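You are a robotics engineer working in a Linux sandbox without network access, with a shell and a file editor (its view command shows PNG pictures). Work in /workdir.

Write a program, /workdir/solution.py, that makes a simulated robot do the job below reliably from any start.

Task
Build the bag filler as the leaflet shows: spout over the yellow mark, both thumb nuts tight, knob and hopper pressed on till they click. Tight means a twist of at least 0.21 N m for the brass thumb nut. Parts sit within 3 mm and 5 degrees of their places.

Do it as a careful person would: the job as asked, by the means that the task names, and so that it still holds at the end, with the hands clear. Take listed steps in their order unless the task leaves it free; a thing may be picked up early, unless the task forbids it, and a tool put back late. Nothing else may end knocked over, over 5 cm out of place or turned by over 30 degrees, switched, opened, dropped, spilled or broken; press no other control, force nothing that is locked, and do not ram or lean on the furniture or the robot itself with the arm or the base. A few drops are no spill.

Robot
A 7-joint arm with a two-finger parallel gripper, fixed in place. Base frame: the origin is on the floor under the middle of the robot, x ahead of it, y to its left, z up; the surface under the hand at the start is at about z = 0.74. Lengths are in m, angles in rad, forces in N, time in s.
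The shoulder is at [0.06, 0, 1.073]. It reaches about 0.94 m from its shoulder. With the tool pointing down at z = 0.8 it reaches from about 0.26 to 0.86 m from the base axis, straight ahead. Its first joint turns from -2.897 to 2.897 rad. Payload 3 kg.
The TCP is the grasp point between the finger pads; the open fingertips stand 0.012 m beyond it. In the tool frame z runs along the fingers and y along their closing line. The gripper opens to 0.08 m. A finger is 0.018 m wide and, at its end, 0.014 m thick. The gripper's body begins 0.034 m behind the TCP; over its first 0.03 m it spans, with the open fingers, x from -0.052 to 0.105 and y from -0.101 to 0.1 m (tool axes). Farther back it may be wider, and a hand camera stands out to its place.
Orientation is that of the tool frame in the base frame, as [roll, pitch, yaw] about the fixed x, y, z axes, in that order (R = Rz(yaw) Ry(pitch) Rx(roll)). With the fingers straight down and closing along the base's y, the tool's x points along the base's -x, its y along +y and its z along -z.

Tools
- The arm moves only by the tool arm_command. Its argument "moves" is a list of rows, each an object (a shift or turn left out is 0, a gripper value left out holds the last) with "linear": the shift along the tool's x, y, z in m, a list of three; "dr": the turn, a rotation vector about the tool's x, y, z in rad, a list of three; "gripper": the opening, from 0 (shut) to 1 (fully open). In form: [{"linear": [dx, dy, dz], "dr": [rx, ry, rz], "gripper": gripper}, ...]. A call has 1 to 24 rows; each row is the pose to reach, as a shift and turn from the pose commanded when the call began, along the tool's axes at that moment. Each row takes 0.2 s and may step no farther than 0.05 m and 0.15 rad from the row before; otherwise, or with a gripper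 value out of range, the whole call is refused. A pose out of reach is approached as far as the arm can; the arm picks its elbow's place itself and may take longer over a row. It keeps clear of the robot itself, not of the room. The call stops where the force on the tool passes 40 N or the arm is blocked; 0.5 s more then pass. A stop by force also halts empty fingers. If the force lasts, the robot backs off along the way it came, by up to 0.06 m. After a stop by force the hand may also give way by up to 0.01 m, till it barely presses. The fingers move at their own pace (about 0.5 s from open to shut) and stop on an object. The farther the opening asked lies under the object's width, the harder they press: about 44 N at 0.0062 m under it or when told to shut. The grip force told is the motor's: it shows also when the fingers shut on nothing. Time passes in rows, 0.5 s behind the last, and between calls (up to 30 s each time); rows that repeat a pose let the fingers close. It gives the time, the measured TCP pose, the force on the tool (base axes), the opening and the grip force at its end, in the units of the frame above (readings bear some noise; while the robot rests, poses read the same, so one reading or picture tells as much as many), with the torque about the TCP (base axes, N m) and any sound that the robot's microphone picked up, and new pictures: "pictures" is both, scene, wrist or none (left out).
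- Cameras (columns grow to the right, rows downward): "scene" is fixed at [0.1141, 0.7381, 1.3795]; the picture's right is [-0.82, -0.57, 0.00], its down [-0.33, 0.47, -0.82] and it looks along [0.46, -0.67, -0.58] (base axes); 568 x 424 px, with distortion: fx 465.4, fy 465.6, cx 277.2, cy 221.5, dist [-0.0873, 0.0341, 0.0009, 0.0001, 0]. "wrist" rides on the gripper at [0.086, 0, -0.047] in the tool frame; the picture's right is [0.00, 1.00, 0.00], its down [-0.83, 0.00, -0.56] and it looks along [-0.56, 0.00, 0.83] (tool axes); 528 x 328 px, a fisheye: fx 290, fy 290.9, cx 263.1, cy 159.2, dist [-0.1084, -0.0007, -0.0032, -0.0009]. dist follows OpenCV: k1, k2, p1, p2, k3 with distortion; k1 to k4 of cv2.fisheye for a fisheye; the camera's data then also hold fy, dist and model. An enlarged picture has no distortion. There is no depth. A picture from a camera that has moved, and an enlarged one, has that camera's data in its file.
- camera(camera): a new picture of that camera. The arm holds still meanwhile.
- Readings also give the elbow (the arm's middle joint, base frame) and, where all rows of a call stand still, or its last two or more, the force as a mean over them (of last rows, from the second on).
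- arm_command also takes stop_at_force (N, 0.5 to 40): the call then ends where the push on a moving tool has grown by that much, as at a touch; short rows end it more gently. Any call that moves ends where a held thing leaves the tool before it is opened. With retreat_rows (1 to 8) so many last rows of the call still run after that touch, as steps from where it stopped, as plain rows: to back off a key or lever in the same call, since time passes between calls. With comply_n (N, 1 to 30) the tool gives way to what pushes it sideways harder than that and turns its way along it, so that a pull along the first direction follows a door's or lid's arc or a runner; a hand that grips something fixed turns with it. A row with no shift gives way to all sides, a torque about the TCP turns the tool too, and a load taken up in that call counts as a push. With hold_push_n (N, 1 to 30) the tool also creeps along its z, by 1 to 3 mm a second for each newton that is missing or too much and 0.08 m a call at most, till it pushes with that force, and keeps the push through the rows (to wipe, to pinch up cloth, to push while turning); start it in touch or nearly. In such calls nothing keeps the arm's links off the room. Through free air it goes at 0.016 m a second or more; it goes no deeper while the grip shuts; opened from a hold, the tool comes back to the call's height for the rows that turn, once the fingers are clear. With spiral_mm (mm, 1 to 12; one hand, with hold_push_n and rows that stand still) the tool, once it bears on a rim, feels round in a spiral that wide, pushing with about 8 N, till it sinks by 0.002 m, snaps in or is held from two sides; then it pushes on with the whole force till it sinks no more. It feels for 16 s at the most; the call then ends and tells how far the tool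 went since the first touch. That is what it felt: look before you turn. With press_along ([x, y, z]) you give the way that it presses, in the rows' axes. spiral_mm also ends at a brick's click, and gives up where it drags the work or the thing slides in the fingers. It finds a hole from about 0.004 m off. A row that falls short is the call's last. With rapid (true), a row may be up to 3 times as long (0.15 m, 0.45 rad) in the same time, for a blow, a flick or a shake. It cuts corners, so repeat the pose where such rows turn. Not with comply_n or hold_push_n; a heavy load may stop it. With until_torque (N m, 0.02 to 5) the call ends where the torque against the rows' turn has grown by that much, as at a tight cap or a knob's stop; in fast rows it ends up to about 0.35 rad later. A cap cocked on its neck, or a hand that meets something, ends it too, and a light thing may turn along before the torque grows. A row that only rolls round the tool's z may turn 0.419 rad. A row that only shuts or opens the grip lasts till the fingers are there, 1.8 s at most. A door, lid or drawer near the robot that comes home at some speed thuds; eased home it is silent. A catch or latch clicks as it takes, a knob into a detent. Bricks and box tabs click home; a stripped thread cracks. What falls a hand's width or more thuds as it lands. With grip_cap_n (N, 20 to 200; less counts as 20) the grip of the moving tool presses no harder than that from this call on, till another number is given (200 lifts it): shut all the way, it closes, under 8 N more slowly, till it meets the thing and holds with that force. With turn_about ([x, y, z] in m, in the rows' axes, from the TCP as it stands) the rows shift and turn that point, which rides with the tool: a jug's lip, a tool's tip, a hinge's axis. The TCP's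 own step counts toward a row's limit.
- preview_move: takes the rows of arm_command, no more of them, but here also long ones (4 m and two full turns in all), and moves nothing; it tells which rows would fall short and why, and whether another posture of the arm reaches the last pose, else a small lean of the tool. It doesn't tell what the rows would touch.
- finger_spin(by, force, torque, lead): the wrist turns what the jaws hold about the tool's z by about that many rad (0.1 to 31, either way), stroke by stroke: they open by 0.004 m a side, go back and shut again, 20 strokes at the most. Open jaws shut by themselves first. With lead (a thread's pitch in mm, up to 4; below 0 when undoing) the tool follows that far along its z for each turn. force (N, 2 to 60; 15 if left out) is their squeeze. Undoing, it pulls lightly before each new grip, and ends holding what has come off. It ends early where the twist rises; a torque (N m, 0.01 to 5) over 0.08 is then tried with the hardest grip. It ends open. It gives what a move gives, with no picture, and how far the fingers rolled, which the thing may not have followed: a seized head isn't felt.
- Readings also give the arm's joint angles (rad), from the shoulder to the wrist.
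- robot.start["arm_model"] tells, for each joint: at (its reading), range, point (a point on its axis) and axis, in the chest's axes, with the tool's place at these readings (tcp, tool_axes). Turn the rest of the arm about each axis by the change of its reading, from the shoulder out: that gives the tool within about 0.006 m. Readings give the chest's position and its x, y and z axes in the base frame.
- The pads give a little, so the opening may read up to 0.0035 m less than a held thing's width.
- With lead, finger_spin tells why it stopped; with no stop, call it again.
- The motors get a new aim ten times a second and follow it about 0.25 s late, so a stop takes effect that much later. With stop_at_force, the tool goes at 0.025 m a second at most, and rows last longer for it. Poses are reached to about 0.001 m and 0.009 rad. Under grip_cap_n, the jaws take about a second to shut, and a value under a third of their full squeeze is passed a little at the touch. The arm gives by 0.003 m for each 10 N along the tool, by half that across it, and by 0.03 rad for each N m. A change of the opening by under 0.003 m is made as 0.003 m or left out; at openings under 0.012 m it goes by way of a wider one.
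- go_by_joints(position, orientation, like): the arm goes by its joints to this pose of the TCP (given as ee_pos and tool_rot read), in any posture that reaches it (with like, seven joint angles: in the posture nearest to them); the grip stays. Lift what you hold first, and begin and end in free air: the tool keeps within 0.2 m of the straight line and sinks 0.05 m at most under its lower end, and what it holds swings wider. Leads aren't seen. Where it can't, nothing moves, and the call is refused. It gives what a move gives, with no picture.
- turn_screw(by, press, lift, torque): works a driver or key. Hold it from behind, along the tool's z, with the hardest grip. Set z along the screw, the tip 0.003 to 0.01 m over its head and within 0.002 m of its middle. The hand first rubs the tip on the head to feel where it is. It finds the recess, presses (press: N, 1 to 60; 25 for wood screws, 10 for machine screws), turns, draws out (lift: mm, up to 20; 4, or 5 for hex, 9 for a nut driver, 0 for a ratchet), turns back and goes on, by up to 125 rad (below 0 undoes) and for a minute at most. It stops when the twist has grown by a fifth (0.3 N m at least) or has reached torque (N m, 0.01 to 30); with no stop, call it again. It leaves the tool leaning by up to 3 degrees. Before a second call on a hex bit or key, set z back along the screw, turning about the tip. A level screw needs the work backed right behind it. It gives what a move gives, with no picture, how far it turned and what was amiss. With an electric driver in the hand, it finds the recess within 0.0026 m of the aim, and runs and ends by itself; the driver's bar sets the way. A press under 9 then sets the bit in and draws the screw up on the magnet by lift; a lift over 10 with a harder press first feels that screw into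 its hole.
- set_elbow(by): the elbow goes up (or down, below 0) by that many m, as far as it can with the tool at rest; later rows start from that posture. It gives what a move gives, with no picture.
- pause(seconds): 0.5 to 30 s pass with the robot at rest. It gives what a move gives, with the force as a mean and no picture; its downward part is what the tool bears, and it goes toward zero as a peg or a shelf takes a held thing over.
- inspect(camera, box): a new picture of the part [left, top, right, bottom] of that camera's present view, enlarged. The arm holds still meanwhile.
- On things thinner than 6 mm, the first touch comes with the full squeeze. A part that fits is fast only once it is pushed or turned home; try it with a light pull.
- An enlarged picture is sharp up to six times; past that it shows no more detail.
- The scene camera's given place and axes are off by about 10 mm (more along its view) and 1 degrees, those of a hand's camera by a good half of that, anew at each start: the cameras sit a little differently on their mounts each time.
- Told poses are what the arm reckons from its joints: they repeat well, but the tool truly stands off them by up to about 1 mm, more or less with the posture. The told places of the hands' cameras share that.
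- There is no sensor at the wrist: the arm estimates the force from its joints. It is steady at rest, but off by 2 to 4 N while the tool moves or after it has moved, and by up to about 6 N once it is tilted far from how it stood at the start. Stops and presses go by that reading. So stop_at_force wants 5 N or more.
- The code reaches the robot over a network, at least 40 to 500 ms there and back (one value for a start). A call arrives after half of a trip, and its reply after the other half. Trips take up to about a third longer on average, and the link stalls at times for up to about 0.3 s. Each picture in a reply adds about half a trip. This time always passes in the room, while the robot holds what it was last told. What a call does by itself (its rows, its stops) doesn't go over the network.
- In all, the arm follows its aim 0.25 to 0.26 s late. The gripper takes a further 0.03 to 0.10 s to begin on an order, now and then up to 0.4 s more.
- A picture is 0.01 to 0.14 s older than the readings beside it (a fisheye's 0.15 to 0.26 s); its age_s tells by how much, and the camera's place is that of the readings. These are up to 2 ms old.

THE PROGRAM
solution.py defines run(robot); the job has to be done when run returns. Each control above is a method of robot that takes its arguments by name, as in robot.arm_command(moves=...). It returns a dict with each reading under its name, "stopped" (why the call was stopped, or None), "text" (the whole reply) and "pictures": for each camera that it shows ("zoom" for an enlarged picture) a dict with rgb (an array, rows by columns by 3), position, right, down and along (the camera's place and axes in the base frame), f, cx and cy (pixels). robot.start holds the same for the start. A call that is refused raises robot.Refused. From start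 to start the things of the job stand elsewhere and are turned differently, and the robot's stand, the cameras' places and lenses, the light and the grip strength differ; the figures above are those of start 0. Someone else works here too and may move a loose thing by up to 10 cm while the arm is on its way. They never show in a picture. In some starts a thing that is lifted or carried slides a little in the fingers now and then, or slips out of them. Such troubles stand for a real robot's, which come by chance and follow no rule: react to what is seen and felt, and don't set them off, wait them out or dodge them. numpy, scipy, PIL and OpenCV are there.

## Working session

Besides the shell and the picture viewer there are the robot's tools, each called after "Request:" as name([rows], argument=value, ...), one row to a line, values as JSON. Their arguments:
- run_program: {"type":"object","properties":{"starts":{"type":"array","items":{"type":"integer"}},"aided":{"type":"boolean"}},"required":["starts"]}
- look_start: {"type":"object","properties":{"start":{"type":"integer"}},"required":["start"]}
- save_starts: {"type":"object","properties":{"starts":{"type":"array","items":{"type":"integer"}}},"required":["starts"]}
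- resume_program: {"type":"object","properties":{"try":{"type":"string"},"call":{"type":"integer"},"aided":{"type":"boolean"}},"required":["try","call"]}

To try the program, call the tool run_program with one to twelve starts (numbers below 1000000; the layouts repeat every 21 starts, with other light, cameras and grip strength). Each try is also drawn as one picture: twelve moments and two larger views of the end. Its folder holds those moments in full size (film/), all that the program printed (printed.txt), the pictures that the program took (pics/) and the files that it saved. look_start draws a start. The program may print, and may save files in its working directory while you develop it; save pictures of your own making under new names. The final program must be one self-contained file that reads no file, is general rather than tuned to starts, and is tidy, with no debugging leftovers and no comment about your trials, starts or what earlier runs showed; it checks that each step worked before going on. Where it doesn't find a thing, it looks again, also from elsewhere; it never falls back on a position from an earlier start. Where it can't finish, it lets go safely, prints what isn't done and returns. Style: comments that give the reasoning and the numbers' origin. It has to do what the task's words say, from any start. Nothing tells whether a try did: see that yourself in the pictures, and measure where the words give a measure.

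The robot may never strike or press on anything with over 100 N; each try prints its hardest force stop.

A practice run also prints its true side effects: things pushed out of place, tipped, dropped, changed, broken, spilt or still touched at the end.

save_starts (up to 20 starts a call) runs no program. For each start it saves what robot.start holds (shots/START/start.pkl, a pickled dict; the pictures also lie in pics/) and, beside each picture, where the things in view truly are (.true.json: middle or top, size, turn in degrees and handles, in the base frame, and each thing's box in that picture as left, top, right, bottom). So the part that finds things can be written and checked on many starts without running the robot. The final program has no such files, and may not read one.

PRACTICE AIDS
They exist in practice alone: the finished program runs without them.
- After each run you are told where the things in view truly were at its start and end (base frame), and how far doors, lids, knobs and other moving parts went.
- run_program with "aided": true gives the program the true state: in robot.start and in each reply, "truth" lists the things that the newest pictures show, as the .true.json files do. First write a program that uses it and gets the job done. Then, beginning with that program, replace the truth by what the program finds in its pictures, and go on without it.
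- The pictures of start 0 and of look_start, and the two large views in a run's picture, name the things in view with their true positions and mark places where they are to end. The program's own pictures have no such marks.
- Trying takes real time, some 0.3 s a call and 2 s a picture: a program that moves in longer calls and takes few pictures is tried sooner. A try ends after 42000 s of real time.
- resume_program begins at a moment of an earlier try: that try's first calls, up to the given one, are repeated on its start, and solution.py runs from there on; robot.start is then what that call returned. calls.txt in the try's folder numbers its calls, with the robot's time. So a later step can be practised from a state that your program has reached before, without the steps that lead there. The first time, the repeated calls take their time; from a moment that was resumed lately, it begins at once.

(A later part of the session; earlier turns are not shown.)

```bash
cd /workdir && cat src/40_arm.py src/50_plan.py
```

```text
# ---------------------------------------------------------------------------------------------
# The arm
# ---------------------------------------------------------------------------------------------

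# Link lengths, as they follow from the joint axes in robot.start["arm_model"].
SHOULDER = np.array([0.06, 0, 1.073])
UPPER_ARM, FOREARM, WRIST_OFFSET, HAND_LENGTH = 0.3266, 0.3928, 0.088, 0.207
FOREARM_BEND = 0.211       # joint 5's axis dips this much under the line from elbow to wrist
FULL_STRETCH = 0.714       # shoulder to wrist, with the elbow still a little bent
EASY_STRETCH = 0.695       # on the way, where the elbow may not be at its best place
LAST_JOINT = (-0.785, 2.862)   # middle and half width of joint 7's range
FULL_OPENING = 80 * MM
GUARD = 8                  # N that end a guarded move; the reading is off by up to 4 N on the way

Posture = namedtuple("Posture", "stretch joint6 joint7 links")


def posture(tool):
    """About how the arm stands, its elbow up; links are the middles of balls round the wrist."""
    along = tool[:3, 2]
    hub = tool[:3, 3] - HAND_LENGTH * along
    outward = unit((hub - SHOULDER) * [1, 1, 0])
    offset = unit(outward - (outward @ along) * along)
    wrist = hub - WRIST_OFFSET * offset
    stretch = np.linalg.norm(wrist - SHOULDER)
    cosine = (FOREARM ** 2 + stretch ** 2 - UPPER_ARM ** 2) / (2 * FOREARM * stretch)
    rise = np.arcsin((wrist - SHOULDER)[2] / stretch) - np.arccos(min(cosine, 1)) - FOREARM_BEND
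    forearm = outward * np.cos(rise) + [0, 0, np.sin(rise)]
    left = np.cross(offset, along)
    joint7 = np.arctan2(tool[:3, 1] @ offset, -tool[:3, 0] @ offset)
    # The forearm joins the wrist from the left, where it stands out by 0.13 m.
    links = [hub, wrist - 0.01 * left, wrist + 0.035 * left, wrist + 0.08 * left, wrist + 0.06 * left - 0.1 * forearm]
    return Posture(stretch, np.arctan2(forearm @ offset, forearm @ along),
                   LAST_JOINT[0] + wrap(joint7 - LAST_JOINT[0]), np.array(links))


def reachable(tool, stretch=FULL_STRETCH):
    """The margins on the joints' ranges leave room for the arm's own choice of elbow."""
    arm = posture(tool)
    return (0.24 < arm.stretch < stretch and -0.3 < arm.joint6 < 2.8
            and abs(arm.joint7 - LAST_JOINT[0]) < LAST_JOINT[1] - 0.2)


def azimuth(position):
    return np.arctan2(position[1], position[0] - SHOULDER[0])


def around(radius, angle, z, pitch=0.0, twist=0.0):
    """A hand pose by its distance and azimuth from the shoulder."""
    return hand_pose((SHOULDER[0] + radius * np.cos(angle), radius * np.sin(angle), z), angle - twist, pitch)


def drawn_in(tool, stretch=EASY_STRETCH):
    """The pose, moved towards the shoulder if the arm would be overstretched."""
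    while posture(tool).stretch > stretch:
        tool = shift(*-2 * MM * unit((tool[:3, 3] - SHOULDER) * [1, 1, 0])) @ tool
    return tool


def swing(start, end, step):
    """The way between two hand poses, laid on the floor: round the shoulder, with joint 7 turning evenly."""
    a, b = (np.array([apart(tool, pose(SHOULDER)), azimuth(tool[:3, 3]), posture(tool).joint7, pitch_of(tool)])
            for tool in (start, end))
    length = np.hypot(b[0] - a[0], max(a[0], b[0]) * (b[1] - a[1]))
    count = int(max(length / step, np.hypot(b[1] - b[2] - a[1] + a[2], b[3] - a[3]) / 0.13)) + 2
    return [around(radius, angle, 0, pitch, np.arctan2(np.sin(joint7) * np.cos(pitch), np.cos(joint7)))
            for radius, angle, joint7, pitch in np.linspace(a, b, count)]


def finger_boxes(opening):
    """The finger on the +y side, tip and root, as (low, high) in the tool's frame."""
    return np.array([[(-9, 0, -6), (9, 16, 12)], [(-11, 0, -34), (11, 28, -6)]]) * MM + [0, opening / 2, 0]


# The gripper's body; the narrow camera and the box opposite it; the flange with its handle.
BODY_BOXES = np.array([[(-32, -101, -160), (32, 101, -34)], [(-52, -22, -160), (105, 22, -34)],
                       [(-65, -101, -200), (65, 101, -100)]]) * MM
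LINK_RADIUS = 0.056


def box_corners(boxes):
    """Corners of the boxes and of their mirror images across the closing line's middle."""
    corners = np.array([c for low, high in boxes for c in itertools.product(*zip(low, high))])
    return np.vstack([corners, corners * [1, -1, 1]])


def gap(tool, boxes, points):
    """Least distance from the points to the boxes and their mirror images; below 0 inside."""
    if not len(points):
        return np.inf
    local = carry(inv(tool), points)
    local[:, 1] = np.abs(local[:, 1])
    beyond = np.maximum(boxes[:, None, 0] - local, local - boxes[:, None, 1])
    return (np.linalg.norm(np.maximum(beyond, 0), axis=-1) + np.minimum(beyond.max(-1), 0)).min()


def body_gap(tool, points):
    """Room round the gripper's body, the camera and the wrist, the table included."""
    links = posture(tool).links
    return min(gap(tool, BODY_BOXES, points), carry(tool, box_corners(BODY_BOXES))[:, 2].min() - TABLE,
               np.linalg.norm(points - links[:, None], axis=-1).min(initial=np.inf) - LINK_RADIUS,
               links[:, 2].min() - TABLE - LINK_RADIUS)


class Arm:
    """Moves, grips and takes pictures. `pose` is measured; `aim` is what rows are relative to."""

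    def __init__(self, robot):
        self.robot = robot
        self.clicked = False
        self.note(robot.start)
        self.aim = self.pose
        self.lens = View(robot.start["pictures"]["wrist"])
        self.told_mount = inv(self.pose) @ self.lens.told
        self.mount_error = np.eye(4)

    @property
    def mount(self):
        return self.told_mount @ self.mount_error

    def note(self, reply):
        self.reply = reply
        self.pose = pose(reply["ee_pos"], Rotation.from_euler("xyz", reply["tool_rot"]).as_matrix())
        self.width = reply["width"]
        heard = reply["text"].partition("heard:")[2].partition("\n")[0]
        self.clicked |= "snap" in heard or "click" in heard

    def follow(self, poses, still=0, **options):
        """Runs through the poses, then stands still for some rows. False if the arm stopped early."""
        poses = poses + poses[-1:] * still
        for first in range(0, len(poses), 21):
            batch = poses[first:first + 21]
            rows = [as_six(inv(self.aim) @ target).tolist() for target in batch]
            self.note(self.robot.arm_command(moves=[{"linear": row[:3], "dr": row[3:]} for row in rows], **options))
            if self.reply["stopped"] or "out of reach" in self.reply["text"]:
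                self.aim = self.pose
                return False
            self.aim = batch[-1]
        return True

    def move(self, target, step=0.045, still=0, **options):
        return self.follow(line(self.aim, target, step), still, **options)

    def probe(self, target, step):
        """A move that ends at a touch. The reading also jumps in free air, so a stop is tried twice."""
        return any(self.move(target, step, still=1, stop_at_force=GUARD) for _ in range(2))

    def spiral(self):
        """From a touch on a rim, feels round for the hole and sinks into it."""
        down = (self.pose[:3, :3].T @ [0, 0, -1]).tolist()
        self.note(self.robot.arm_command(moves=[{}] * 3, hold_push_n=GUARD, spiral_mm=4, press_along=down))
        self.aim = self.pose

    def roll(self, angle, step, opening=None, **options):
        """Sets the opening, then turns about the tool's z along the rods' thread. False if stopped."""
        angles = np.linspace(0, angle, int(abs(angle) / step) + 2)
        rows = [{"linear": [0, 0, THREAD_PITCH * a / (2 * np.pi)], "dr": [0, 0, a]} for a in angles.tolist()]
        if opening is not None:
            rows[0]["gripper"] = opening / FULL_OPENING
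        self.note(self.robot.arm_command(moves=rows, **options))
        self.aim = self.pose if self.reply["stopped"] else self.aim @ pose(rows[-1]["linear"]) @ turn(z=angle)
        return not self.reply["stopped"]

    def settle(self, target):
        """In free air: takes out what the joints' friction left over, about 0.5 mm and 4 mrad."""
        for _ in range(3):
            error = as_six(inv(self.pose) @ target)
            if np.linalg.norm(error[:3]) < 0.35 * MM and np.linalg.norm(error[3:]) < 0.003:
                break
            self.aim = self.pose
            self.move(target, still=1)
        self.aim = target

    def untwist(self):
        """Brings the elbow back towards the plane of shoulder and hand. Only for high up in free air."""
        joints, plain = np.array([self.reply["joint angles"]] * 2)
        plain[[0, 2, 4, 6]] = azimuth(self.pose[:3, 3]), 0, 0, posture(self.pose).joint7
        say("untwist", joints * 100, plain * 100, self.pose[:3, 3] * 1e3, self.pose[:3, 2] * 100)  # DEV
        for share in (1, 0.5, 0.25):
            with contextlib.suppress(self.robot.Refused):
                self.note(self.robot.go_by_joints(position=self.reply["ee_pos"], orientation=self.reply["tool_rot"],
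                                                  like=(joints + share * (plain - joints)).tolist()))
                self.aim = self.pose
                say("untwisted", share, np.array(self.reply["joint angles"]) * 100)  # DEV
                return

    def fingers(self, opening, **options):
        row = {"gripper": float(np.clip(opening / FULL_OPENING, 0, 1))}
        self.note(self.robot.arm_command(moves=[row] * 2, **options))

    def view_from(self, tool, view=None):
        """The view as the calibrated camera has it at this tool pose, the fingers masked out."""
        if view is None:
            view = self.lens
            view.told = tool @ self.told_mount
        view.pose = view.told @ self.mount_error
        view.usable[:] = 1
        boxes = finger_boxes(self.width) + np.array([[-2], [2]]) * MM
        for corners in box_corners(boxes).reshape(-1, 8, 3):
            cv2.fillConvexPoly(view.usable, view.hull(carry(inv(self.mount), corners)), 0)
        return view

    def box_round(self, points):
        """The part of the picture with these points. Enlarged past four times, edges only get softer."""
        pixels = np.clip(self.view_from(self.pose).project(points), 0, self.lens.size)
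        half = np.maximum((pixels.max(0) - pixels.min(0)) / 2, 66)
        middle = np.clip((pixels.max(0) + pixels.min(0)) / 2, half, self.lens.size - half)
        return np.r_[middle - half, middle + half].astype(int).tolist()

    def picture(self, box):
        view = View(self.robot.inspect(camera="wrist", box=box)["pictures"]["zoom"])
        return self.view_from(self.pose, view)

# ---------------------------------------------------------------------------------------------
# Choosing a grasp that suits both ends of a move
# ---------------------------------------------------------------------------------------------

# Width between the pads; the place for the TCP in the part's frame (mm); the range of the tool's
# pitch and its other turns from fingers down (degrees); the best first. The fingertips reach 12 mm
# farther. Parts that go on beside a rod's tip are gripped high, so that the palm stays over the
# tip. The hopper is wider than the jaws and is pinched by its wall. At a pinch the slide is taken
# by its tab, and a lying sleeve by its ends. The steep pitches are for parts that have fallen over.
Grip = namedtuple("Grip", "width x y z pitches yaw roll", defaults=[(0, 75), 0, 0])
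FROM_ABOVE, SLANTING, FROM_BELOW = (0, 35), (35, 75), (105, 180)
ALONG_PLATE = (0, -20, 20, -35, 35, -50, 50, -65, 65)
GRIPS = {
    "long sleeve": [Grip(20, 0, 0, 93, FROM_ABOVE), Grip(20, 0, 0, 68, SLANTING), Grip(20, 0, 0, 48, (75, 90))],
    "short sleeve": [Grip(20, 0, 0, 27), Grip(20, 0, 0, 22), Grip(20, 0, 0, 13.5, (75, 90)), Grip(27, 0, 0, 13.5, roll=90)],
    "bed": [Grip(56, x, 0, 13.5) for x in ALONG_PLATE],
    "top plate": [Grip(52, x, 0, 13.5) for x in ALONG_PLATE],
    "spout": [Grip(41, 0, 0, 46.5, FROM_ABOVE), Grip(33, 0, 0, 18, (35, 105)), Grip(32, 0, 0, 10, FROM_BELOW)],
    "slide": [*(Grip(44, x, 0, 27) for x in (-8, -30, -55, 57)), Grip(27, 25.9, -42, 22, yaw=90)],
    "nut": [Grip(29.5, 0, 0, 17), Grip(29.5, 0, 0, 10.5, (75, 105)), Grip(29.5, 0, 0, 0, FROM_BELOW)],
    "knob": [Grip(27, 0, 0, 23, (0, 105))],
    "hopper": [Grip(3, 0, 43.5, 73), Grip(3, 0, -43.5, 73), Grip(48, 0, 0, 6, FROM_BELOW)],
    "lid": [Grip(24, 0, 0, 27)],
}
LEAST_ROOM = 2.5 * MM      # twice the error of a measured place
AMPLE_ROOM = 15 * MM
PLAY = 5 * MM              # between each pad and the part on the way down

# The jaws come down `aside` of the grasp, and may feel a width that is `slack` off the expected one.
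Pick = namedtuple("Pick", "cost tool grasp width opening aside slack", defaults=[0.0, 0.0])
Plan = namedtuple("Plan", "cost pick place drop")


def symmetries(kind):
    """The turns of a part that leave it as it is."""
    count = {"bed": 1, "slide": 1, "top plate": 2}.get(kind, 24)
    return [turn(z=angle) for angle in np.arange(count) * 2 * np.pi / count]


def grasps(kind, askew):
    """Tool poses in the part's frame, with how awkward each is and its width; the plainest first.

    Jaws that stand askew to the part may tip it a little. That does for setting it aside.
    """
    found = [(abs(pitch) / 20 + abs(roll) / 6 + 0.15 * rank + (grip.yaw + grip.roll) / 90, grip.width * MM,
              hand_pose(np.array(grip[1:4]) * MM, np.radians(grip.yaw + flip)) @ turn(x=np.radians(grip.roll))
              @ turn(y=np.radians(pitch)) @ turn(x=np.radians(roll)))
             for rank, grip in enumerate(GRIPS[kind])
             for flip in ((0, 180) if kind in PLATES else (0,))
             for pitch in range(-175, 181, 5) if grip.pitches[0] <= abs(pitch) <= grip.pitches[1]
             for roll in ((0, -8, 8, -16, 16) if askew and abs(pitch) < 30 else (0,))]
    return sorted(found, key=lambda entry: entry[0])


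def strain(tool, opening, obstacles, floor=TABLE):
    """How tight a hand pose is, 0 with ample room all round; and the least room.

    The floor is what a part rests on; the fingertips are kept off it by other means.
    """
    body, fingers = body_gap(tool, obstacles), gap(tool, finger_boxes(opening), obstacles[obstacles[:, 2] > floor + MM])
    arm = posture(tool)
    cost = (2 * max(0, 1 - body / AMPLE_ROOM) ** 2 + max(0, 1 - fingers / (AMPLE_ROOM / 2)) ** 2
            + 0.02 * (arm.joint7 - LAST_JOINT[0]) ** 2 + max(0, arm.stretch - 0.68) * 10)
    return cost, min(body, fingers)


def pick_strain(tool, opening, obstacles, floor):
    """A slanting hand needs more room on its way in and out than where it stands."""
    cost, room = strain(tool, opening, obstacles, floor)
    if tool[2, 2] > -0.98 and room > 0:
        way = [backed_off(tool, 20 * MM), backed_off(tool, 45 * MM), lifted(tool, 45 * MM), lifted(tool, 90 * MM)]
        room = min(room, *(strain(passed, opening, obstacles)[1] for passed in way))
    return cost, room


def hovering(tool, points):
    """Where the hand stands to measure the part that these points are on, before it grips there."""
    return backed_off(tool, points[:, 2].max() + 35 * MM - tool[2, 3])


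def can_grip_from(tool, points):
    return reachable(tool) and reachable(hovering(tool, points)) and gap(tool, BODY_BOXES, points) >= LEAST_ROOM


def lowest_tip(tool, opening):
    return carry(tool, box_corners(finger_boxes(opening)))[:, 2].min()


def best_pick(part, grasp, width, obstacles, least_room):
    """Where room is short the jaws open less, or come down off the middle of a plate and draw it in."""
    options, own, foot = [], part.points(), part.foot()
    approaches = [(PLAY, 0), (PLAY / 2, 0)] + [(7 * MM, way * 4.5 * MM) for way in (-1, 1) if part.kind in PLATES]
    ends = [np.eye(4), shift(z=part.shape.height) @ turn(y=np.pi)] if "sleeve" in part.kind else [np.eye(4)]
    for place in (part.pose @ end @ spin for end in ends for spin in symmetries(part.kind)):
        square = place @ grasp
        slope = square[2, 1]   # of the closing line
        if abs(slope) > 0.3 or square[2, 2] > -0.6:
            continue
        for play, aside in approaches:
            # A leaning fingertip's corner reaches lower, so the pads go higher up the part; but
            # past 7 mm the higher pad has too little of it.
            opening, upward = width + 2 * play, unit(np.array([0, 0, 1]) - slope * square[:3, 1])
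            raised = max(0, foot + 1.5 * MM - lowest_tip(square, opening)) / upward[2]
            closed = shift(*raised * upward) @ square
            tool = closed @ shift(y=aside)
            if raised + abs(slope) * width / 2 > 7 * MM or not can_grip_from(tool, own):
                continue
            cost, room = pick_strain(tool, opening, obstacles, foot)
            if room >= least_room:
                cost += 0.5 * (play != PLAY) + 2 * abs(slope)
                askew = min(abs(grasp[2, 1]), 1 - abs(grasp[2, 1]))   # a pad then meets the part's edge first
                options.append(Pick(cost, tool, inv(place) @ closed, width, opening, aside, (3.5 + 25 * askew) * MM))
                if room > 2 * LEAST_ROOM:
                    break
    return min(options, key=lambda pick: pick.cost, default=None)


def rough_pick(part, obstacles, least_room):
    """A grip from whichever side has room, the narrower the better; None if there is none.

    The jaws may turn the part, so this only does for getting it out into the open.
    """
    options, own, foot = [], part.points(), part.foot()
    length = (part.shape.high - part.shape.low) * ([1, 0, 0] if part.kind in PLATES else [0, 0, 1])
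    for share, yaw, pitch, rise in itertools.product((0, -1, 1) if length.max() > 35 * MM else (0,), np.arange(0, 360, 15),
                                                     (0, -15, 15, -25, 30, -35, 45), (0, 7 * MM)):
        tool = hand_pose(carry(part.pose, part.shape.middle + 0.3 * share * length), *np.radians([yaw, pitch]))
        tool = lifted(tool, max(rise, foot + 1.5 * MM - lowest_tip(tool, 0)))
        local = carry(inv(tool), own)
        between = local[(np.abs(local[:, 0]) < 11 * MM) & (local[:, 2] < 14 * MM), 1]
        tool, width = tool @ shift(y=(between.min() + between.max()) / 2), np.ptp(between)
        opening = width + 1.5 * PLAY
        if opening < FULL_OPENING and can_grip_from(tool, own):
            cost, room = pick_strain(tool, opening, obstacles, foot)
            if room >= least_room:
                cost += (width + rise) / 0.02 + abs(pitch) / 30 + abs(share)
                options.append(Pick(cost, tool, inv(part.pose) @ tool, width, opening, slack=0.7 * width))
    return min(options, key=lambda pick: pick.cost, default=None)


def on_edge(part):
    return part.kind in PLATES and part.lean() > 45


def best_shove(part, obstacles, untouchable, bare, least_room):
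    """Start and end of a push with the shut fingers that brings the part 70 mm into the open, or None.

    A plate on its edge is pushed high up on its upper face, so that it falls on its underside;
    the top plate is the same on both sides.
    """
    options, own, middle, foot = [], part.points(), part.middle(), part.foot()
    under_top, stroke = (3 * MM, 0.4) if on_edge(part) else (26 * MM, 1.1)
    z = max(foot + 16 * MM, own[:, 2].max() - under_top)
    others, table = cKDTree(untouchable[untouchable[:, 2] > foot + MM]), cv2.convexHull(np.float32(bare))
    for heading in np.radians(np.arange(0, 360, 20)):
        frame = level(*middle[:2], z, heading)
        way = frame[:3, 0] * 70 * MM
        free = [others.query(own + share * way)[0].min() for share in np.linspace(0, stroke, 6)]
        facing = -frame[:3, 0] @ part.pose[:3, 2]
        if (min(free) < min(free[0], 10 * MM) - MM or cv2.pointPolygonTest(table, (middle + way)[:2].tolist(), False) < 0
                or (on_edge(part) and (abs(facing) if part.kind == "top plate" else facing) < 0.9)):
            continue
        local = carry(inv(frame), own)
        behind = local[np.abs(local[:, 1]) < 30 * MM, 0].min()
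        # The shut fingers stand out by 11 mm along the tool's x and by 28 mm across it.
        for (twist, stand_off), pitch in itertools.product(((0, 18), (90, 34), (180, 18), (270, 34)), (0, -0.3, 0.3)):
            start = frame @ hand_pose((behind - stand_off * MM, 0, 0), np.radians(twist), pitch)
            stations = [shift(*share * way) @ start for share in np.linspace(0, stroke, 4)]
            if all(map(reachable, stations)) and can_grip_from(start, own):
                costs, rooms = zip(*(pick_strain(tool, 0, obstacles, foot) for tool in stations))
                if min(rooms) >= least_room:
                    outward = abs(np.linalg.norm((middle + way - SHOULDER)[:2]) - 0.5)
                    options.append((max(costs) + abs(pitch) + 20 * (outward - min(free[-1], 0.1)), start, stations[-1]))
    return min(options, key=lambda option: option[0])[1:] if options else None


def best_place(kind, pick, goal, obstacles, most_drop):
    """Where the hand finds no room at the seat, it lets go higher and the part slides home."""
    options = []
    for same in symmetries(kind):
        tool, drop = goal @ same @ pick.grasp, 0.0
        while drop <= most_drop and reachable(lifted(tool, drop)) and lowest_tip(tool, pick.width) > TABLE:
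            cost, room = strain(lifted(tool, drop), pick.width + PLAY, obstacles)
            if room >= LEAST_ROOM:
                options.append(Plan(pick.cost + cost + drop / 0.02, pick, tool, drop))
                break
            drop += LEAST_ROOM - room + 0.5 * MM
    return min(options, key=lambda plan: plan.cost, default=None)


def plan_move(part, goal, at_part, at_goal, least_room, most_drop=0.0, askew=False):
    """The easiest way to take the part to the goal in one grasp, or None."""
    best, enough = None, np.inf
    for awkward, width, grasp in grasps(part.kind, askew):
        if awkward >= enough:
            break
        pick = best_pick(part, grasp, width, at_part, least_room)
        plan = pick and best_place(part.kind, pick._replace(cost=pick.cost + awkward), goal, at_goal, most_drop)
        if plan and not (best and best.cost <= plan.cost):
            best, enough = plan, min(plan.cost, awkward + 1.5)
    return best


# The leaflet's steps (heights in mm). A part meets its host `entry` above its seat there. It may be
# let go as high above it as the first of `drops` that leaves the hand room: the spout's thin flange
# can wedge in its hole after a longer fall. Screwing or pressing then takes a part `sink` deeper.
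Step = namedtuple("Step", "kind host seat entry sink drops")
STEPS = [Step(kind, host, shift(x, y, z * MM), entry * MM, sink * MM, drops)
         for kind, host, x, y, z, entry, sink, *drops in (
    ("long sleeve", "base", -ROD_X, 0, 14, 160, 0, 50),
    ("long sleeve", "base", ROD_X, 0, 14, 160, 0, 50),
    ("bed", "base", 0, 0, 109, 65, 0, 26),
    ("spout", "bed", MARK_X, 0, -31.5, 41, 0, 13, 18, 27),
    ("short sleeve", "base", -ROD_X, 0, 119, 55, 0, 20),
    ("short sleeve", "base", ROD_X, 0, 119, 55, 0, 20),
    ("slide", "bed", 0, 0, 10, 6, 0, 2),
    ("top plate", "base", 0, 0, 146, 28, 0, 0),
    ("nut", "base", -ROD_X, 0, 163, 11, 7, 3),
    ("nut", "base", ROD_X, 0, 163, 11, 7, 3),
    ("knob", "slide", *PIN, 20, 12, 2, 3),
    ("hopper", "top plate", 0, 0, 1.5, 8.5, 1.5, 0),
    ("lid", "hopper", 0, 0, 71.5, 6, 0, 0))]
```

```bash
cd /workdir && cat src/60_job.py
```

```text
# ---------------------------------------------------------------------------------------------
# The workplace: what is where, and getting about in it
# ---------------------------------------------------------------------------------------------

CRUISE = TABLE + ROD_TOP + 18 * MM   # the empty hand keeps above this on its way
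SKIM = TABLE + 45 * MM               # a load keeps above this, which clears the pegs and the small parts
SKIM_ROOM = 25 * MM                  # the arm lags behind its aim and so cuts corners by up to 10 mm
OWN_AREA = 0.66                      # this job's parts lie so near its base; other jobs' parts look alike
SURVEY_HEIGHT = 1.08                 # the fingertips pass 70 mm over the leaning leaflets
SURVEY_BOX = [113, 0, 413, 300]      # 60 degrees across: neighbouring views overlap by half

# Turn from the azimuth, pitch, height over the mark and distance back from it. Turns round the
# tool's axis tell the camera's place, and different heights tell its direction.
CALIBRATION_POSES = [(0, 0.3, 0.28, 0), (0, 0, 0.2, 0.05), (0, -0.2, 0.25, 0.12), (-1.5, 0, 0.2, 0.03),
                     (-1.5, 0, 0.34, 0.03), (1.5, 0, 0.34, 0.03), (1.5, 0, 0.2, 0.03), (3, 0, 0.2, 0), (3, 0, 0.32, 0)]


class Trouble(Exception):
    """Something is not as the plan has it."""


class WrongWayUp(Trouble):
    """A close look has put right what the survey told, so only the plan has to be made anew."""


class Workplace:
    def __init__(self, robot):
        self.arm = Arm(robot)
        self.loose = []                   # parts still to be mounted
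        self.built = []                   # the base and all that is on it
        self.doubted = []                 # parts that a closer look did not bear out
        self.boards = []                  # the leaflets
        self.clutter = np.zeros((0, 3))   # points on everything else
        self.touched = np.zeros((0, 3))   # where the fingertips may have met something unseen
        self.lost = None                  # the part that last went missing, where it did
        self.bare = np.zeros((0, 2))      # level places with bare table round them
        self.held = self.grasp = None     # the part in the fingers, and the tool's pose in its frame
        self.held_width = 0.0             # as read when it was gripped
        self.surveys = 0

    def things(self, *without):
        return [thing for thing in self.loose + self.built if thing not in (*without, self.held)]

    def obstacles(self, near, *without, radius=0.3):
        points = np.vstack([self.clutter, self.touched] + [thing.points() for thing in self.things(*without)])
        return points[np.linalg.norm(points[:, :2] - near[:2, 3], axis=1) < radius]

    def load_boxes(self):
        """Boxes round the fingers and what they hold."""
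        boxes = list(finger_boxes(self.arm.width))
        if self.held:
            points = carry(inv(self.grasp), self.held.shape.cloud)
            points = np.vstack([points, points * [1, -1, 1]])
            boxes.append([points.min(0), points.max(0)])
        return np.array(boxes)

    def room(self, tool):
        points = self.obstacles(tool)
        return min(body_gap(tool, points), gap(tool, self.load_boxes(), points))

    def heights(self, way, first, last):
        """The empty hand flies over everything. A load rises only for what is in its way: should it
        slip out, a short fall leaves it standing, while after a long one it may roll off the table."""
        corners = box_corners(np.vstack([self.load_boxes(), BODY_BOXES]))
        hangs = [-carry(tool, corners)[:, 2].min() for tool in way]
        top = max(CRUISE + max(hangs), min(first, last))
        while top < 1.15 and any(self.room(drawn_in(lifted(tool, top))) < AMPLE_ROOM for tool in way):
            top += 0.02
        if not self.held:
            return np.linspace(max(top, first), max(top, last), len(way))

        def lowest(tool, hang):
            levels = np.linspace(top, SKIM + hang, 12)
            for z, lower in zip(levels, levels[1:]):
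                below = drawn_in(lifted(tool, lower))
                if not reachable(below) or self.room(below) < SKIM_ROOM:
                    return z
            return levels[-1]

        return ndimage.maximum_filter1d(list(map(lowest, way, hangs)), 3)

    def route(self, target, stretch):
        """Straight up, across, and straight down to the target."""
        start = self.arm.aim
        stations = [start, target]
        if apart(start, target) > 0.03 or np.linalg.norm(as_six(inv(start) @ target)[3:]) > 0.15:
            way = swing(start, target, 0.025 if self.held else 0.04)
            stations[1:1] = map(lifted, way, self.heights(way, start[2, 3], target[2, 3]))
        path = [tool for a, b in zip(stations, stations[1:]) for tool in line(a, b)]
        # Close to its two ends the way may be as far out as they are.
        ends = [(end[2, 3], posture(end).stretch, end) for end in (start, target)]
        path = [drawn_in(tool, max([stretch] + [far + MM - 0.3 * max(0, tool[2, 3] - z - 0.05) - apart(tool, end)
                                                for z, far, end in ends])) for tool in path]
        return [tool for a, b in zip([start] + path, path) for tool in line(a, b, 0.049)]

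    def travel(self, target):
        """Where a row falls short, the rest of the way is taken nearer to the shoulder."""
        arm = self.arm
        for stretch in EASY_STRETCH - np.array([0, 0.02, 0.04]):
            # Joints 1 and 3 creep in opposite senses on each round trip, till joint 1 meets its end.
            if abs(arm.reply["joint angles"][2]) > 1.1 and not self.held:
                arm.follow(self.route(drawn_in(lifted(arm.aim, 1.13 - arm.aim[2, 3]), 0.56), stretch))
                if arm.pose[2, 3] > 1.05:
                    arm.untwist()
            arrived = arm.follow(self.route(target, stretch), still=2)
            self.feel_for_part()
            if arrived:
                return
            if arm.reply["stopped"]:
                break
        raise Trouble("the arm was stopped on its way")

    def feel_for_part(self):
        """Jaws that lose their part shut further, maybe on a rod, so they are opened before any move."""
        if self.held and (self.arm.width < 0.6 * self.held_width - 0.5 * MM or "left the tool" in self.arm.reply["text"]):
            self.lost, self.held = Thing(self.held.kind, self.arm.pose @ inv(self.grasp)), None
            self.arm.fingers(self.held_width + PLAY)
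            raise Trouble(f"the {self.lost.kind} slipped out of the fingers")

    # ----- Looking from near by -----

    def occluders(self, thing, tool):
        others = [other for other in self.things(thing) if apart(other.pose, thing.pose) < 0.25]
        if self.held and self.held is not thing:
            others.append(Thing(self.held.kind, tool @ inv(self.grasp)))
        return others

    def viewpoint(self, thing, like):
        """A free pose, much like the given one, that shows as much of the thing's edges as can be."""
        distance = 0.16 + 0.45 * (thing.shape.high - thing.shape.low).max()
        options = []
        # The camera looks 0.6 rad off the tool's axis. Past a held plate it has to look sideways.
        for twist, pitch, aside, farther in itertools.product(np.arange(-3, 5) * np.pi / 4, (pitch_of(like), -0.3, 0, 0.4),
                                                              (0, -0.7, 0.7), (1, 1.35)):
            sight = unit(np.array([-0.5, aside, 0.87])) * distance * farther + self.arm.mount[:3, 3]
            options.append((0.15 * abs(twist) + 0.5 * abs(pitch - pitch_of(like)) + 0.3 * abs(aside) + 0.3 * (farther - 1),
                            hand_pose(thing.middle(), yaw_of(like) + twist, pitch) @ shift(*-sight)))
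        best, least = None, np.inf
        for cost, tool in sorted(options, key=lambda option: option[0]):
            if cost >= least:
                break
            if reachable(tool, EASY_STRETCH) and self.room(tool) > AMPLE_ROOM:
                view = self.arm.view_from(tool)
                seen = len(outline(view, thing.shape, thing.pose, self.occluders(thing, tool))[0])
                cost += 2 * (1 - seen / len(thing.shape.edges((inv(thing.pose) @ view.pose)[:3, 3])[0]))
                if cost < least:
                    best, least = tool, cost
        if best is None:
            raise Trouble(f"there is no view of the {thing.kind}")
        return best

    def picture_of(self, thing, margin=8 * MM):
        """Takes in the edges that show from here, and a margin round them."""
        arm = self.arm
        edges = outline(arm.view_from(arm.pose), thing.shape, thing.pose, self.occluders(thing, arm.pose))[0]
        points = carry(thing.pose, edges if len(edges) else thing.shape.corners)
        return arm.picture(arm.box_round(np.vstack([points + margin * way for way in (*np.eye(3), *-np.eye(3))])))

    def measure(self, thing, views, across, up):
        """Fits a thing at rest within so many mm; returns pose and support."""
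        lean = thing.lean()
        turns = 4 if thing.kind in (*PLATES, "base") else 20 * (30 < lean < 150)
        tilts = 5 * (thing in self.loose and np.abs(lean - np.array(LOOKS[thing.kind].leans)).min() > 1)
        return fit(views, thing.shape, thing.pose, spans(across, across, up, tilts, tilts, turns),
                   others=self.occluders(thing, self.arm.pose), frame=shift(*thing.middle()))

    def look_at(self, thing, like, across, expected):
        """The pose of a thing at about its known height, or None; and the views taken.

        If it doesn't show well, or is farther off than expected, a wider view from a second side is tried.
        """
        views, seen = [], None
        for twist, margin in ((0, 8 * MM), (1.5, 30 * MM)):
            self.travel(self.viewpoint(thing, turn(z=twist) @ like))
            views.append(self.picture_of(thing, margin))
            found, support = self.measure(thing, views[-1:], across, 2.5)
            say("look", thing.kind, as_six(inv(thing.pose) @ found) * 1e3, support)  # DEV
            if support > 0.5:
                seen = self.levelled(thing, found, thing.pose[2, 3], views[-1:])
                if apart(seen, thing.pose) < expected:
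                    break
        return seen, views

    def levelled(self, thing, found, z, views):
        """One view tells a height only to 1 mm. Where it is known, a second fit is held to it."""
        before, thing.pose = thing.pose, lifted(found, z - found[2, 3])
        found, thing.pose = self.measure(thing, views, 3, 0)[0], before
        return found

    def move_base(self, place):
        change = place @ inv(self.built[0].pose)
        for thing in self.built:
            thing.pose = change @ thing.pose

    # ----- Looking round -----

    def ring(self, radius, pitch, first, last):
        angles = np.linspace(first, last, int((last - first) / 0.36) + 2)
        if azimuth(self.arm.aim[:3, 3]) > angles.mean():
            angles = angles[::-1]
        views = []
        for angle in angles:
            self.travel(drawn_in(around(radius, angle, SURVEY_HEIGHT, pitch)))
            views.append(self.arm.picture(SURVEY_BOX))
        return views

    def views_round(self, place):
        """Views from all sides, slanting by 30 degrees: these also show what lies under the assembly."""
        views = []
        for twist in np.arange(-2, 4) * np.pi / 3 + 0.3:
            above = level(*place[:2, 3], SURVEY_HEIGHT, azimuth(place[:3, 3]) + twist) @ shift(-0.14)
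            tool = drawn_in(above @ turn(y=np.pi))
            if reachable(tool):
                self.travel(tool)
                views.append(self.arm.picture(SURVEY_BOX))
        return views

    def calibrate(self, base):
        self.built = [Thing("base", base)]
        mark = Thing("mark", base @ MARK_ON_BASE)
        views = []
        for twist, pitch, height, back in CALIBRATION_POSES:
            yaw = azimuth(mark.pose[:3, 3]) + twist
            self.travel(drawn_in(hand_pose(carry(level(*mark.pose[:3, 3], yaw), [-back, 0, height]), yaw, pitch)))
            views.append(self.picture_of(mark, 25 * MM))
        solution = calibrate(views, base)
        if solution is None:
            self.built = []
            raise Trouble("the yellow mark is not where it seemed to be")
        self.arm.mount_error, self.built[0].pose = solution

    def look_round(self):
        """Finds the base, all parts that aren't on it yet and the clutter; each time from other places.

        The inner ring of views covers the whole table. The outer one looks steeply at its far
        half, beside and behind the base, where small parts stand in front of the leaflet.
        """
        odd, wider = self.surveys % 2, 0.1 * (self.surveys % 3)
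        self.surveys += 1
        self.arm.fingers(FULL_OPENING)
        views = self.ring(0.42 + 0.06 * odd, 0.25 + 0.1 * odd, -1.3 - wider, 1.5 + wider / 2)
        base = find_base(Survey(views), self.built)
        if not self.built:
            if base is None:
                raise Trouble("the base is not to be seen")
            self.calibrate(base)
            views = [self.arm.view_from(None, view) for view in views]
        elif base is not None and apart(base, self.built[0].pose) > 4 * MM:
            self.move_base(base)
        towards = azimuth(self.built[0].pose[:3, 3])
        views += self.ring(0.7 - 0.05 * odd, 0.2, towards - 1.1 - wider, towards + 0.6 + wider)
        if self.lost:
            views += self.views_round(self.lost.pose)
        self.take_stock(Survey(views))

    def take_stock(self, survey):
        before = self.loose + [self.lost] * bool(self.lost)

        def penalty(part):
            """For being far from where such a part was, and for each time that a closer look found none."""
            distance = min([apart(other.pose, part.pose) for other in before if other.kind == part.kind], default=0)
            doubts = sum(other.kind == part.kind and apart(other.pose, part.pose) < 15 * MM for other in self.doubted)
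            return np.clip(distance - 0.12, 0, 0.25) + 0.3 * doubts

        # A leaflet whose foot is hidden now is still there. Its drawings look much like parts.
        self.boards += [new for new in survey.leaflets() if all(apart(new.pose, old.pose) > 0.1 for old in self.boards)]
        for board in self.boards:
            survey.on_table &= ~survey.within(board.points(), 0)
        survey.on_table &= survey.within(self.built[0].middle()[None], OWN_AREA)
        self.loose = []
        for kind in filter(GRIPS.get, LOOKS):
            missing = sum(step.kind == kind for step in STEPS[len(self.built) - 1:])
            if missing:
                self.loose += find_parts(survey, kind, missing, self.things(), self.built, penalty)
        self.clutter = np.vstack([survey.clutter(self.things() + self.boards), *map(Thing.points, self.boards)])
        self.bare = survey.bare
```

```bash
cd /workdir && sed -n 1,300p src/70_mount.py
```

```text
# ---------------------------------------------------------------------------------------------
# The job
# ---------------------------------------------------------------------------------------------

TIGHT = 0.4         # N m: the 0.21 asked for, plus the 0.19 by which the reading wanders
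SEATED = 2.8 * MM   # within the 3 mm asked for
ATTEMPTS = 8        # for each step


class Job(Workplace):
    def __init__(self, robot):
        super().__init__(robot)
        self.first_sight = self.first_support = None   # of the held part, right after the grip
        self.resting = None                            # how it lay, as on the table over the origin
        self.unfastened = False                        # the last part has yet to be screwed or pressed
        self.least_room = LEAST_ROOM                   # for a pick; less as a last resort

    # ----- Picking and setting down -----

    def see_in_hand(self, expected):
        """The part's pose in the tool's frame, its support, and how far that is from the expected.

        The pads centre it, but it can slide and tip. A round part's tilt and a plate's lengthwise
        place are hard to see, so each greater change has to fit clearly better than a lesser one.
        """
        part, tool = self.held, self.arm.pose
        part.pose = tool @ expected
        views = [self.picture_of(part, 12 * MM)]
        twist = 0.7 * (part.kind in PLATES)
        found, support = fit(views, part.shape, part.pose, spans(1.5, 1, 1.5, yaw=twist),
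                             spans(0.5, 0.5, 0.5, pitch=0.2, yaw=twist), frame=tool)
        unchanged = found
        for across, along in ((1.5, 6), (6, 6), (16, 16)):
            other, rival = fit(views, part.shape, part.pose, spans(across, 1, along, pitch=along, yaw=twist), frame=tool)
            if rival > support + CLEARLY_MORE:
                found, support = other, rival
        if found is not unchanged:
            # The search went by the outline that was expected; a tipped part shows another.
            other, rival = fit(views, part.shape, found, spans(4, 1, 4, pitch=4, yaw=twist), frame=tool)
            if rival > support + CLEARLY_MORE / 2:
                found, support = other, rival
        moves = carry(found, part.shape.corners) - carry(part.pose, part.shape.corners)
        return inv(tool) @ found, support, np.linalg.norm(moves, axis=1).max()

    def follow_slide(self):
        """Corrects the grasp by what the part has moved since it was gripped; True if it has.

        Comparing with the first sight cancels the fit's bias along the line of sight.
        """
        seen, support, moved = self.see_in_hand(self.first_sight)
        say("slide", as_six(seen @ inv(self.first_sight)) * 1e3, support, moved * 1e3)  # DEV
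        if support < 0.55 * self.first_support:
            self.arm.move(self.arm.aim)
            self.feel_for_part()
            raise Trouble(f"the {self.held.kind} is no longer as it was gripped")
        if moved > 1.2 * MM:
            self.grasp, self.first_sight = inv(seen) @ self.first_sight @ self.grasp, seen
        return moved > 1.2 * MM

    def check_way_up(self, nut, found, support, views):
        """A nut's wheel looks the same from both sides, but stands 5 mm higher when the neck is down."""
        others = self.things(nut)

        def rating(place, support):
            return support - abs(grounded(Thing("nut", place), others) - place)[2, 3] / (25 * MM)

        before, nut.pose = nut.pose, nut.pose @ shift(z=nut.shape.height) @ turn(y=np.pi)
        rival, rival_support = self.measure(nut, views, 12, 10)
        say("way up", rating(found, support), rating(rival, rival_support))  # DEV
        if rating(rival, rival_support) > max(rating(found, support), 0.45):
            nut.pose = grounded(Thing("nut", rival), others)
            raise WrongWayUp("it lies the other way up")
        nut.pose = before

    def aim_at(self, part):
        """Measures a part from over it. A plate that was shifted along itself still meets many of its
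        edges where they were, so plates are sought farther round."""
        views = [self.picture_of(part, 14 * MM)]
        found, support = self.measure(part, views, 40 if part.kind in PLATES else 12, 10)
        say("hover", (found - part.pose)[:3, 3] * 1e3, support, part.foot(), part.lean())  # DEV
        if part.kind == "nut" and abs(found[2, 2]) > 0.9:
            self.check_way_up(part, found, support, views)
        if support < SOME_SUPPORT:
            self.doubted.append(part)
        if support < SOME_SUPPORT or apart(found, part.pose) > 14 * MM:
            raise Trouble(f"the {part.kind} is not where it was seen")
        part.pose = self.levelled(part, found, grounded(Thing(part.kind, found), self.things(part))[2, 3], views)

    def pick(self, part, pick):
        arm = self.arm
        reach = pick.grasp @ shift(y=pick.aside)
        part.pose = pick.tool @ inv(reach)
        arm.fingers(pick.opening)
        self.travel(hovering(pick.tool, part.points()))
        self.aim_at(part)
        tool = part.pose @ reach
        if arm.probe(backed_off(tool, 15 * MM), 12 * MM):
            arm.settle(backed_off(tool, 15 * MM))
            arm.probe(tool, 4 * MM)
        if np.linalg.norm((arm.pose - tool)[:3, 3]) > 2.5 * MM:
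            tips = box_corners(finger_boxes(pick.opening)[:1])
            self.touched = np.vstack([self.touched, carry(arm.pose, tips[tips[:, 2] > 0])])
            arm.move(backed_off(arm.aim, 30 * MM), 15 * MM)
            raise Trouble(f"the fingers did not get round the {part.kind}")
        arm.fingers(0, grip_cap_n=30 if part.kind == "hopper" else 200)   # its wall is thin plastic
        say("grip", arm.width * 1e3, arm.reply["gripper_force"], arm.reply["force"], as_six(inv(tool) @ arm.pose) * 1e3)  # DEV
        if abs(arm.width - pick.width + MM) > pick.slack or arm.width < 0.5 * MM:
            arm.fingers(pick.opening)
            arm.move(backed_off(arm.aim, 30 * MM), 15 * MM)
            self.doubted.append(part)
            raise Trouble(f"what the fingers felt was not the {part.kind}")
        # Where the hand stands off its aim, the part lies that much off, unless the pads centre it.
        self.grasp = pick.grasp @ nudge(as_six(inv(tool) @ arm.pose) * [1, 0, 1, 0, 1, 0])
        self.held, self.held_width = part, arm.width
        self.resting = turn(z=-yaw_of(tool)) @ shift(*-part.middle()[:2], TABLE - part.foot()) @ part.pose
        self.first_sight, self.first_support, off = self.see_in_hand(inv(self.grasp))
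        say("first", as_six(self.first_sight @ self.grasp) * 1e3, self.first_support, off * 1e3)  # DEV
        if off > 3 * MM:
            self.grasp = inv(self.first_sight)
        # Slowly off a peg (22 mm high) that it may stand on. No part weighs over 3 N, and none is forced.
        free = arm.move(lifted(tool, 30 * MM), 10 * MM, stop_at_force=25)
        self.feel_for_part()
        if not free:
            self.let_go(part.pose)
            self.doubted.append(part)
            raise Trouble(f"the {part.kind} does not come up")

    def let_go(self, place):
        self.arm.fingers(self.held_width + PLAY + 3 * MM)
        self.held.pose, self.held = place, None
        self.arm.move(lifted(self.arm.aim, 30 * MM), 15 * MM)

    def free_places(self, part, resting):
        """Level frames on the floor with bare table for the resting part; roomy and near ones first.

        Their x runs across the arm, since the hand can lean farthest to the sides.
        """
        taken, bare = cKDTree(self.obstacles(part.pose, part, radius=2.0)[:, :2]), cKDTree(self.bare)
        places = []
        for radius, angle in itertools.product(np.arange(0.36, 0.66, 0.04), np.arange(-1.5, 1.5, 0.1)):
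            for twist in (np.pi / 2, 0)[:1 + (part.kind in PLATES)]:
                place = level(*around(radius, angle, 0)[:3, 3], angle + twist)
                ground = carry(place @ resting, part.shape.cloud[::7])[:, :2]
                free = taken.query(ground)[0].min()
                if free > 25 * MM and apart(place, self.built[0].pose) < OWN_AREA - 0.1 and bare.query(ground)[0].max() < 15 * MM:
                    places.append((apart(place, part.pose) - 6 * min(free, 0.14) + abs(radius - 0.5), place))
        return [place for _, place in sorted(places, key=lambda pair: pair[0])]

    def set_down(self, tool):
        place = tool @ inv(self.grasp)
        self.travel(lifted(tool, 30 * MM))
        self.follow_slide()
        self.travel(lifted(place, 15 * MM) @ self.grasp)
        self.arm.probe(lifted(place, -MM) @ self.grasp, 2 * MM)
        self.feel_for_part()
        self.let_go(place)

    def clear_top(self, part):
        """Takes the loose things that stand on a part off it."""
        for thing in self.loose:
            if thing is not part and part.shape.holds(carry(inv(part.pose), [*thing.middle()[:2], thing.foot() - 5 * MM])):
                if not self.put_aside(thing):
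                    raise Trouble(f"the {thing.kind} stands on the {part.kind}")

    def put_aside(self, part, suits=lambda moved: True, askew=True):
        """Takes the part to a free place, as near to upright as can be; False if there is no way.

        So close to the table the hand can't turn by a right angle. A squat part is then let go still
        leaning, as little as can be, and tips the rest of the way: a knob from 27 degrees, a nut from 40.
        """
        self.clear_top(part)
        kind, now, obstacles = part.kind, part.lean(), self.obstacles(part.pose, part)
        for lean in (lean for lean in LOOKS[kind].leans if lean < now + 25):
            places = self.free_places(part, rest(kind, lean, TABLE))[:12:4]
            for short in (0,) if now - lean < 45 or kind == "long sleeve" else (0, 10, 20, 30):
                for place in places:
                    plan = plan_move(part, place @ rest(kind, lean + short, TABLE), obstacles, self.obstacles(place, part),
                                     self.least_room, askew=askew and kind != "long sleeve" and now < 45)
                    if not plan:
                        break
                    moved = Thing(kind, place @ rest(kind, lean, TABLE))
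                    if lean or suits(moved):
                        say("aside", kind, place[:2, 3] * 1e3, np.degrees([pitch_of(plan.pick.tool), plan.pick.tool[2, 1], pitch_of(plan.place)]), now, lean, short, plan.cost)  # DEV
                        self.pick(part, plan.pick)
                        self.set_down(plan.place)
                        if short:
                            part.pose = moved.pose
                        return True
        return False

    def make_room(self, part):
        """Puts aside a neighbour that keeps the hand from the part; False if that is no help."""
        def free_without(*others):
            obstacles = self.obstacles(part.pose, part, *others)
            return any(best_pick(part, grasp, width, obstacles, self.least_room)
                       for _, width, grasp in grasps(part.kind, False))

        near = cKDTree(part.points())
        distance = {thing: near.query(thing.points())[0].min() for thing in self.loose if thing is not part}
        neighbours = sorted((thing for thing in distance if distance[thing] < 0.11), key=distance.get)
        if free_without() or not free_without(*neighbours):
            return False
        return any(map(self.put_aside, [thing for thing in neighbours if free_without(thing)] or neighbours))

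    def dislodge(self, part):
        """The last resort for a part that can't be gripped properly: lifts or pushes it out of its place."""
        obstacles = self.obstacles(part.pose, part)
        if part.lean() > 1 and not on_edge(part) and (pick := rough_pick(part, obstacles, self.least_room)):
            say("rough", np.degrees(pitch_of(pick.tool)), pick.width * 1e3, pick.cost)  # DEV
            self.pick(part, pick)
            return True
        shove = best_shove(part, obstacles, self.obstacles(part.pose, *self.loose), self.bare, self.least_room)
        # The close look makes sure that nothing foreign is pushed.
        if not shove or self.look_at(part, shove[0], 12, 12 * MM)[0] is None:
            return False
        start, end = shove
        say("shove", start[:3, 3] * 1e3, end[:3, 3] * 1e3, np.degrees(pitch_of(start)))  # DEV
        self.arm.fingers(0, grip_cap_n=20)
        self.travel(hovering(start, part.points()))
        if self.arm.probe(start, 6 * MM):
            self.arm.probe(end, 5 * MM)
        self.arm.move(backed_off(self.arm.aim, 50 * MM), 15 * MM)
        self.lost = part
        return True

    def prepare(self, step, goal):
        """A part for the step and a plan for it. Where no one grasp will do, it is first stood elsewhere."""
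        def plan_for(thing):
            plans = (plan_move(thing, goal, self.obstacles(thing.pose, part), self.obstacles(goal, part),
                               self.least_room, drop * MM) for drop in step.drops)
            return next(filter(None, plans), None)

        parts = [thing for thing in self.loose if thing.kind == step.kind]
        if not parts:
            self.doubted = []
            raise Trouble(f"no {step.kind} is to be seen")
        # The highest first: that one stands on something, and may be in the other's way.
        part = max(parts, key=lambda thing: round(thing.middle()[2] / 0.003) - apart(thing.pose, goal))
        self.clear_top(part)
        for _ in range(6):
            plan = plan_for(part)
            # A fallen part is best stood up first; only the short sleeve is squared well enough by the pads.
            ready = plan and (part.lean() < 1 or part.kind == "short sleeve")
            if not ready and self.put_aside(part, plan_for, askew=False):
                continue
            if plan:
                say("plan", plan.cost, np.degrees([pitch_of(plan.pick.tool), pitch_of(plan.place)]), plan.drop * 1e3, posture(plan.pick.tool).stretch * 1e3, plan.pick.grasp[:3, 3] * 1e3, plan.pick.aside * 1e3)  # DEV
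                return part, plan
            if not (self.make_room(part) or self.put_aside(part, plan_for)):
                break
        if self.dislodge(part):
            raise Trouble(f"the {part.kind} lay too awkwardly to be gripped")
        self.doubted.append(part)
        self.least_room, self.touched = MM, self.touched[:0]
        raise Trouble(f"there is no way to grip the {part.kind}")

    # ----- Mounting -----

    def find_host(self, host, like):
        """One view errs by about 1 mm, so a small difference is only taken by half."""
        found, _ = self.look_at(host, like, 8 if host.kind in ("base", "slide") else 3, 3 * MM)
        if found is None:
            raise Trouble(f"the {host.kind} is not where it was")
        change = inv(host.pose) @ found
        say("host", as_six(change) * 1e3)  # DEV
        if np.abs(carry(change, host.shape.corners) - host.shape.corners).max() < 3 * MM:
            found = host.pose @ nudge(as_six(change) / 2)
        if host is self.built[0]:
            self.move_base(found)
        host.pose = found

    def lower(self, seated, step, drop):
        """Lowers the held part from over its entry; True if it gets to where it is to be let go."""
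        arm = self.arm
        end = drop or -2 * MM
        inside = max(step.entry - 4 * MM, drop + 1.5 * MM)

        def height():
            return arm.pose[2, 3] - seated[2, 3]

        if not arm.probe(lifted(seated, step.entry + 4 * MM), 5 * MM):
            return False
        arm.settle(lifted(seated, step.entry + 4 * MM))
        if not arm.probe(lifted(seated, max(step.entry - 7 * MM, end)), 1.5 * MM) and height() > inside:
            self.feel_for_part()
            arm.spiral()
            say("spiral", (arm.pose - seated)[:3, 3] * 1e3)  # DEV
        # From here on the host leads: going on from where it has pushed the hand eases the side load.
        for _ in range(3):
            if not drop + 1.5 * MM < height() <= inside:
                break
            arm.move(lifted(arm.pose, end - height()), (4 if drop else 2.5) * MM, still=1, stop_at_force=GUARD)
        self.feel_for_part()
        say("down", (arm.pose - seated)[:3, 3] * 1e3, arm.reply["force"])  # DEV
        return height() <= min(inside, drop + 10 * MM)

    def set_on(self, step, host, seat, plan):
        for attempt in range(3):
            if attempt:
```

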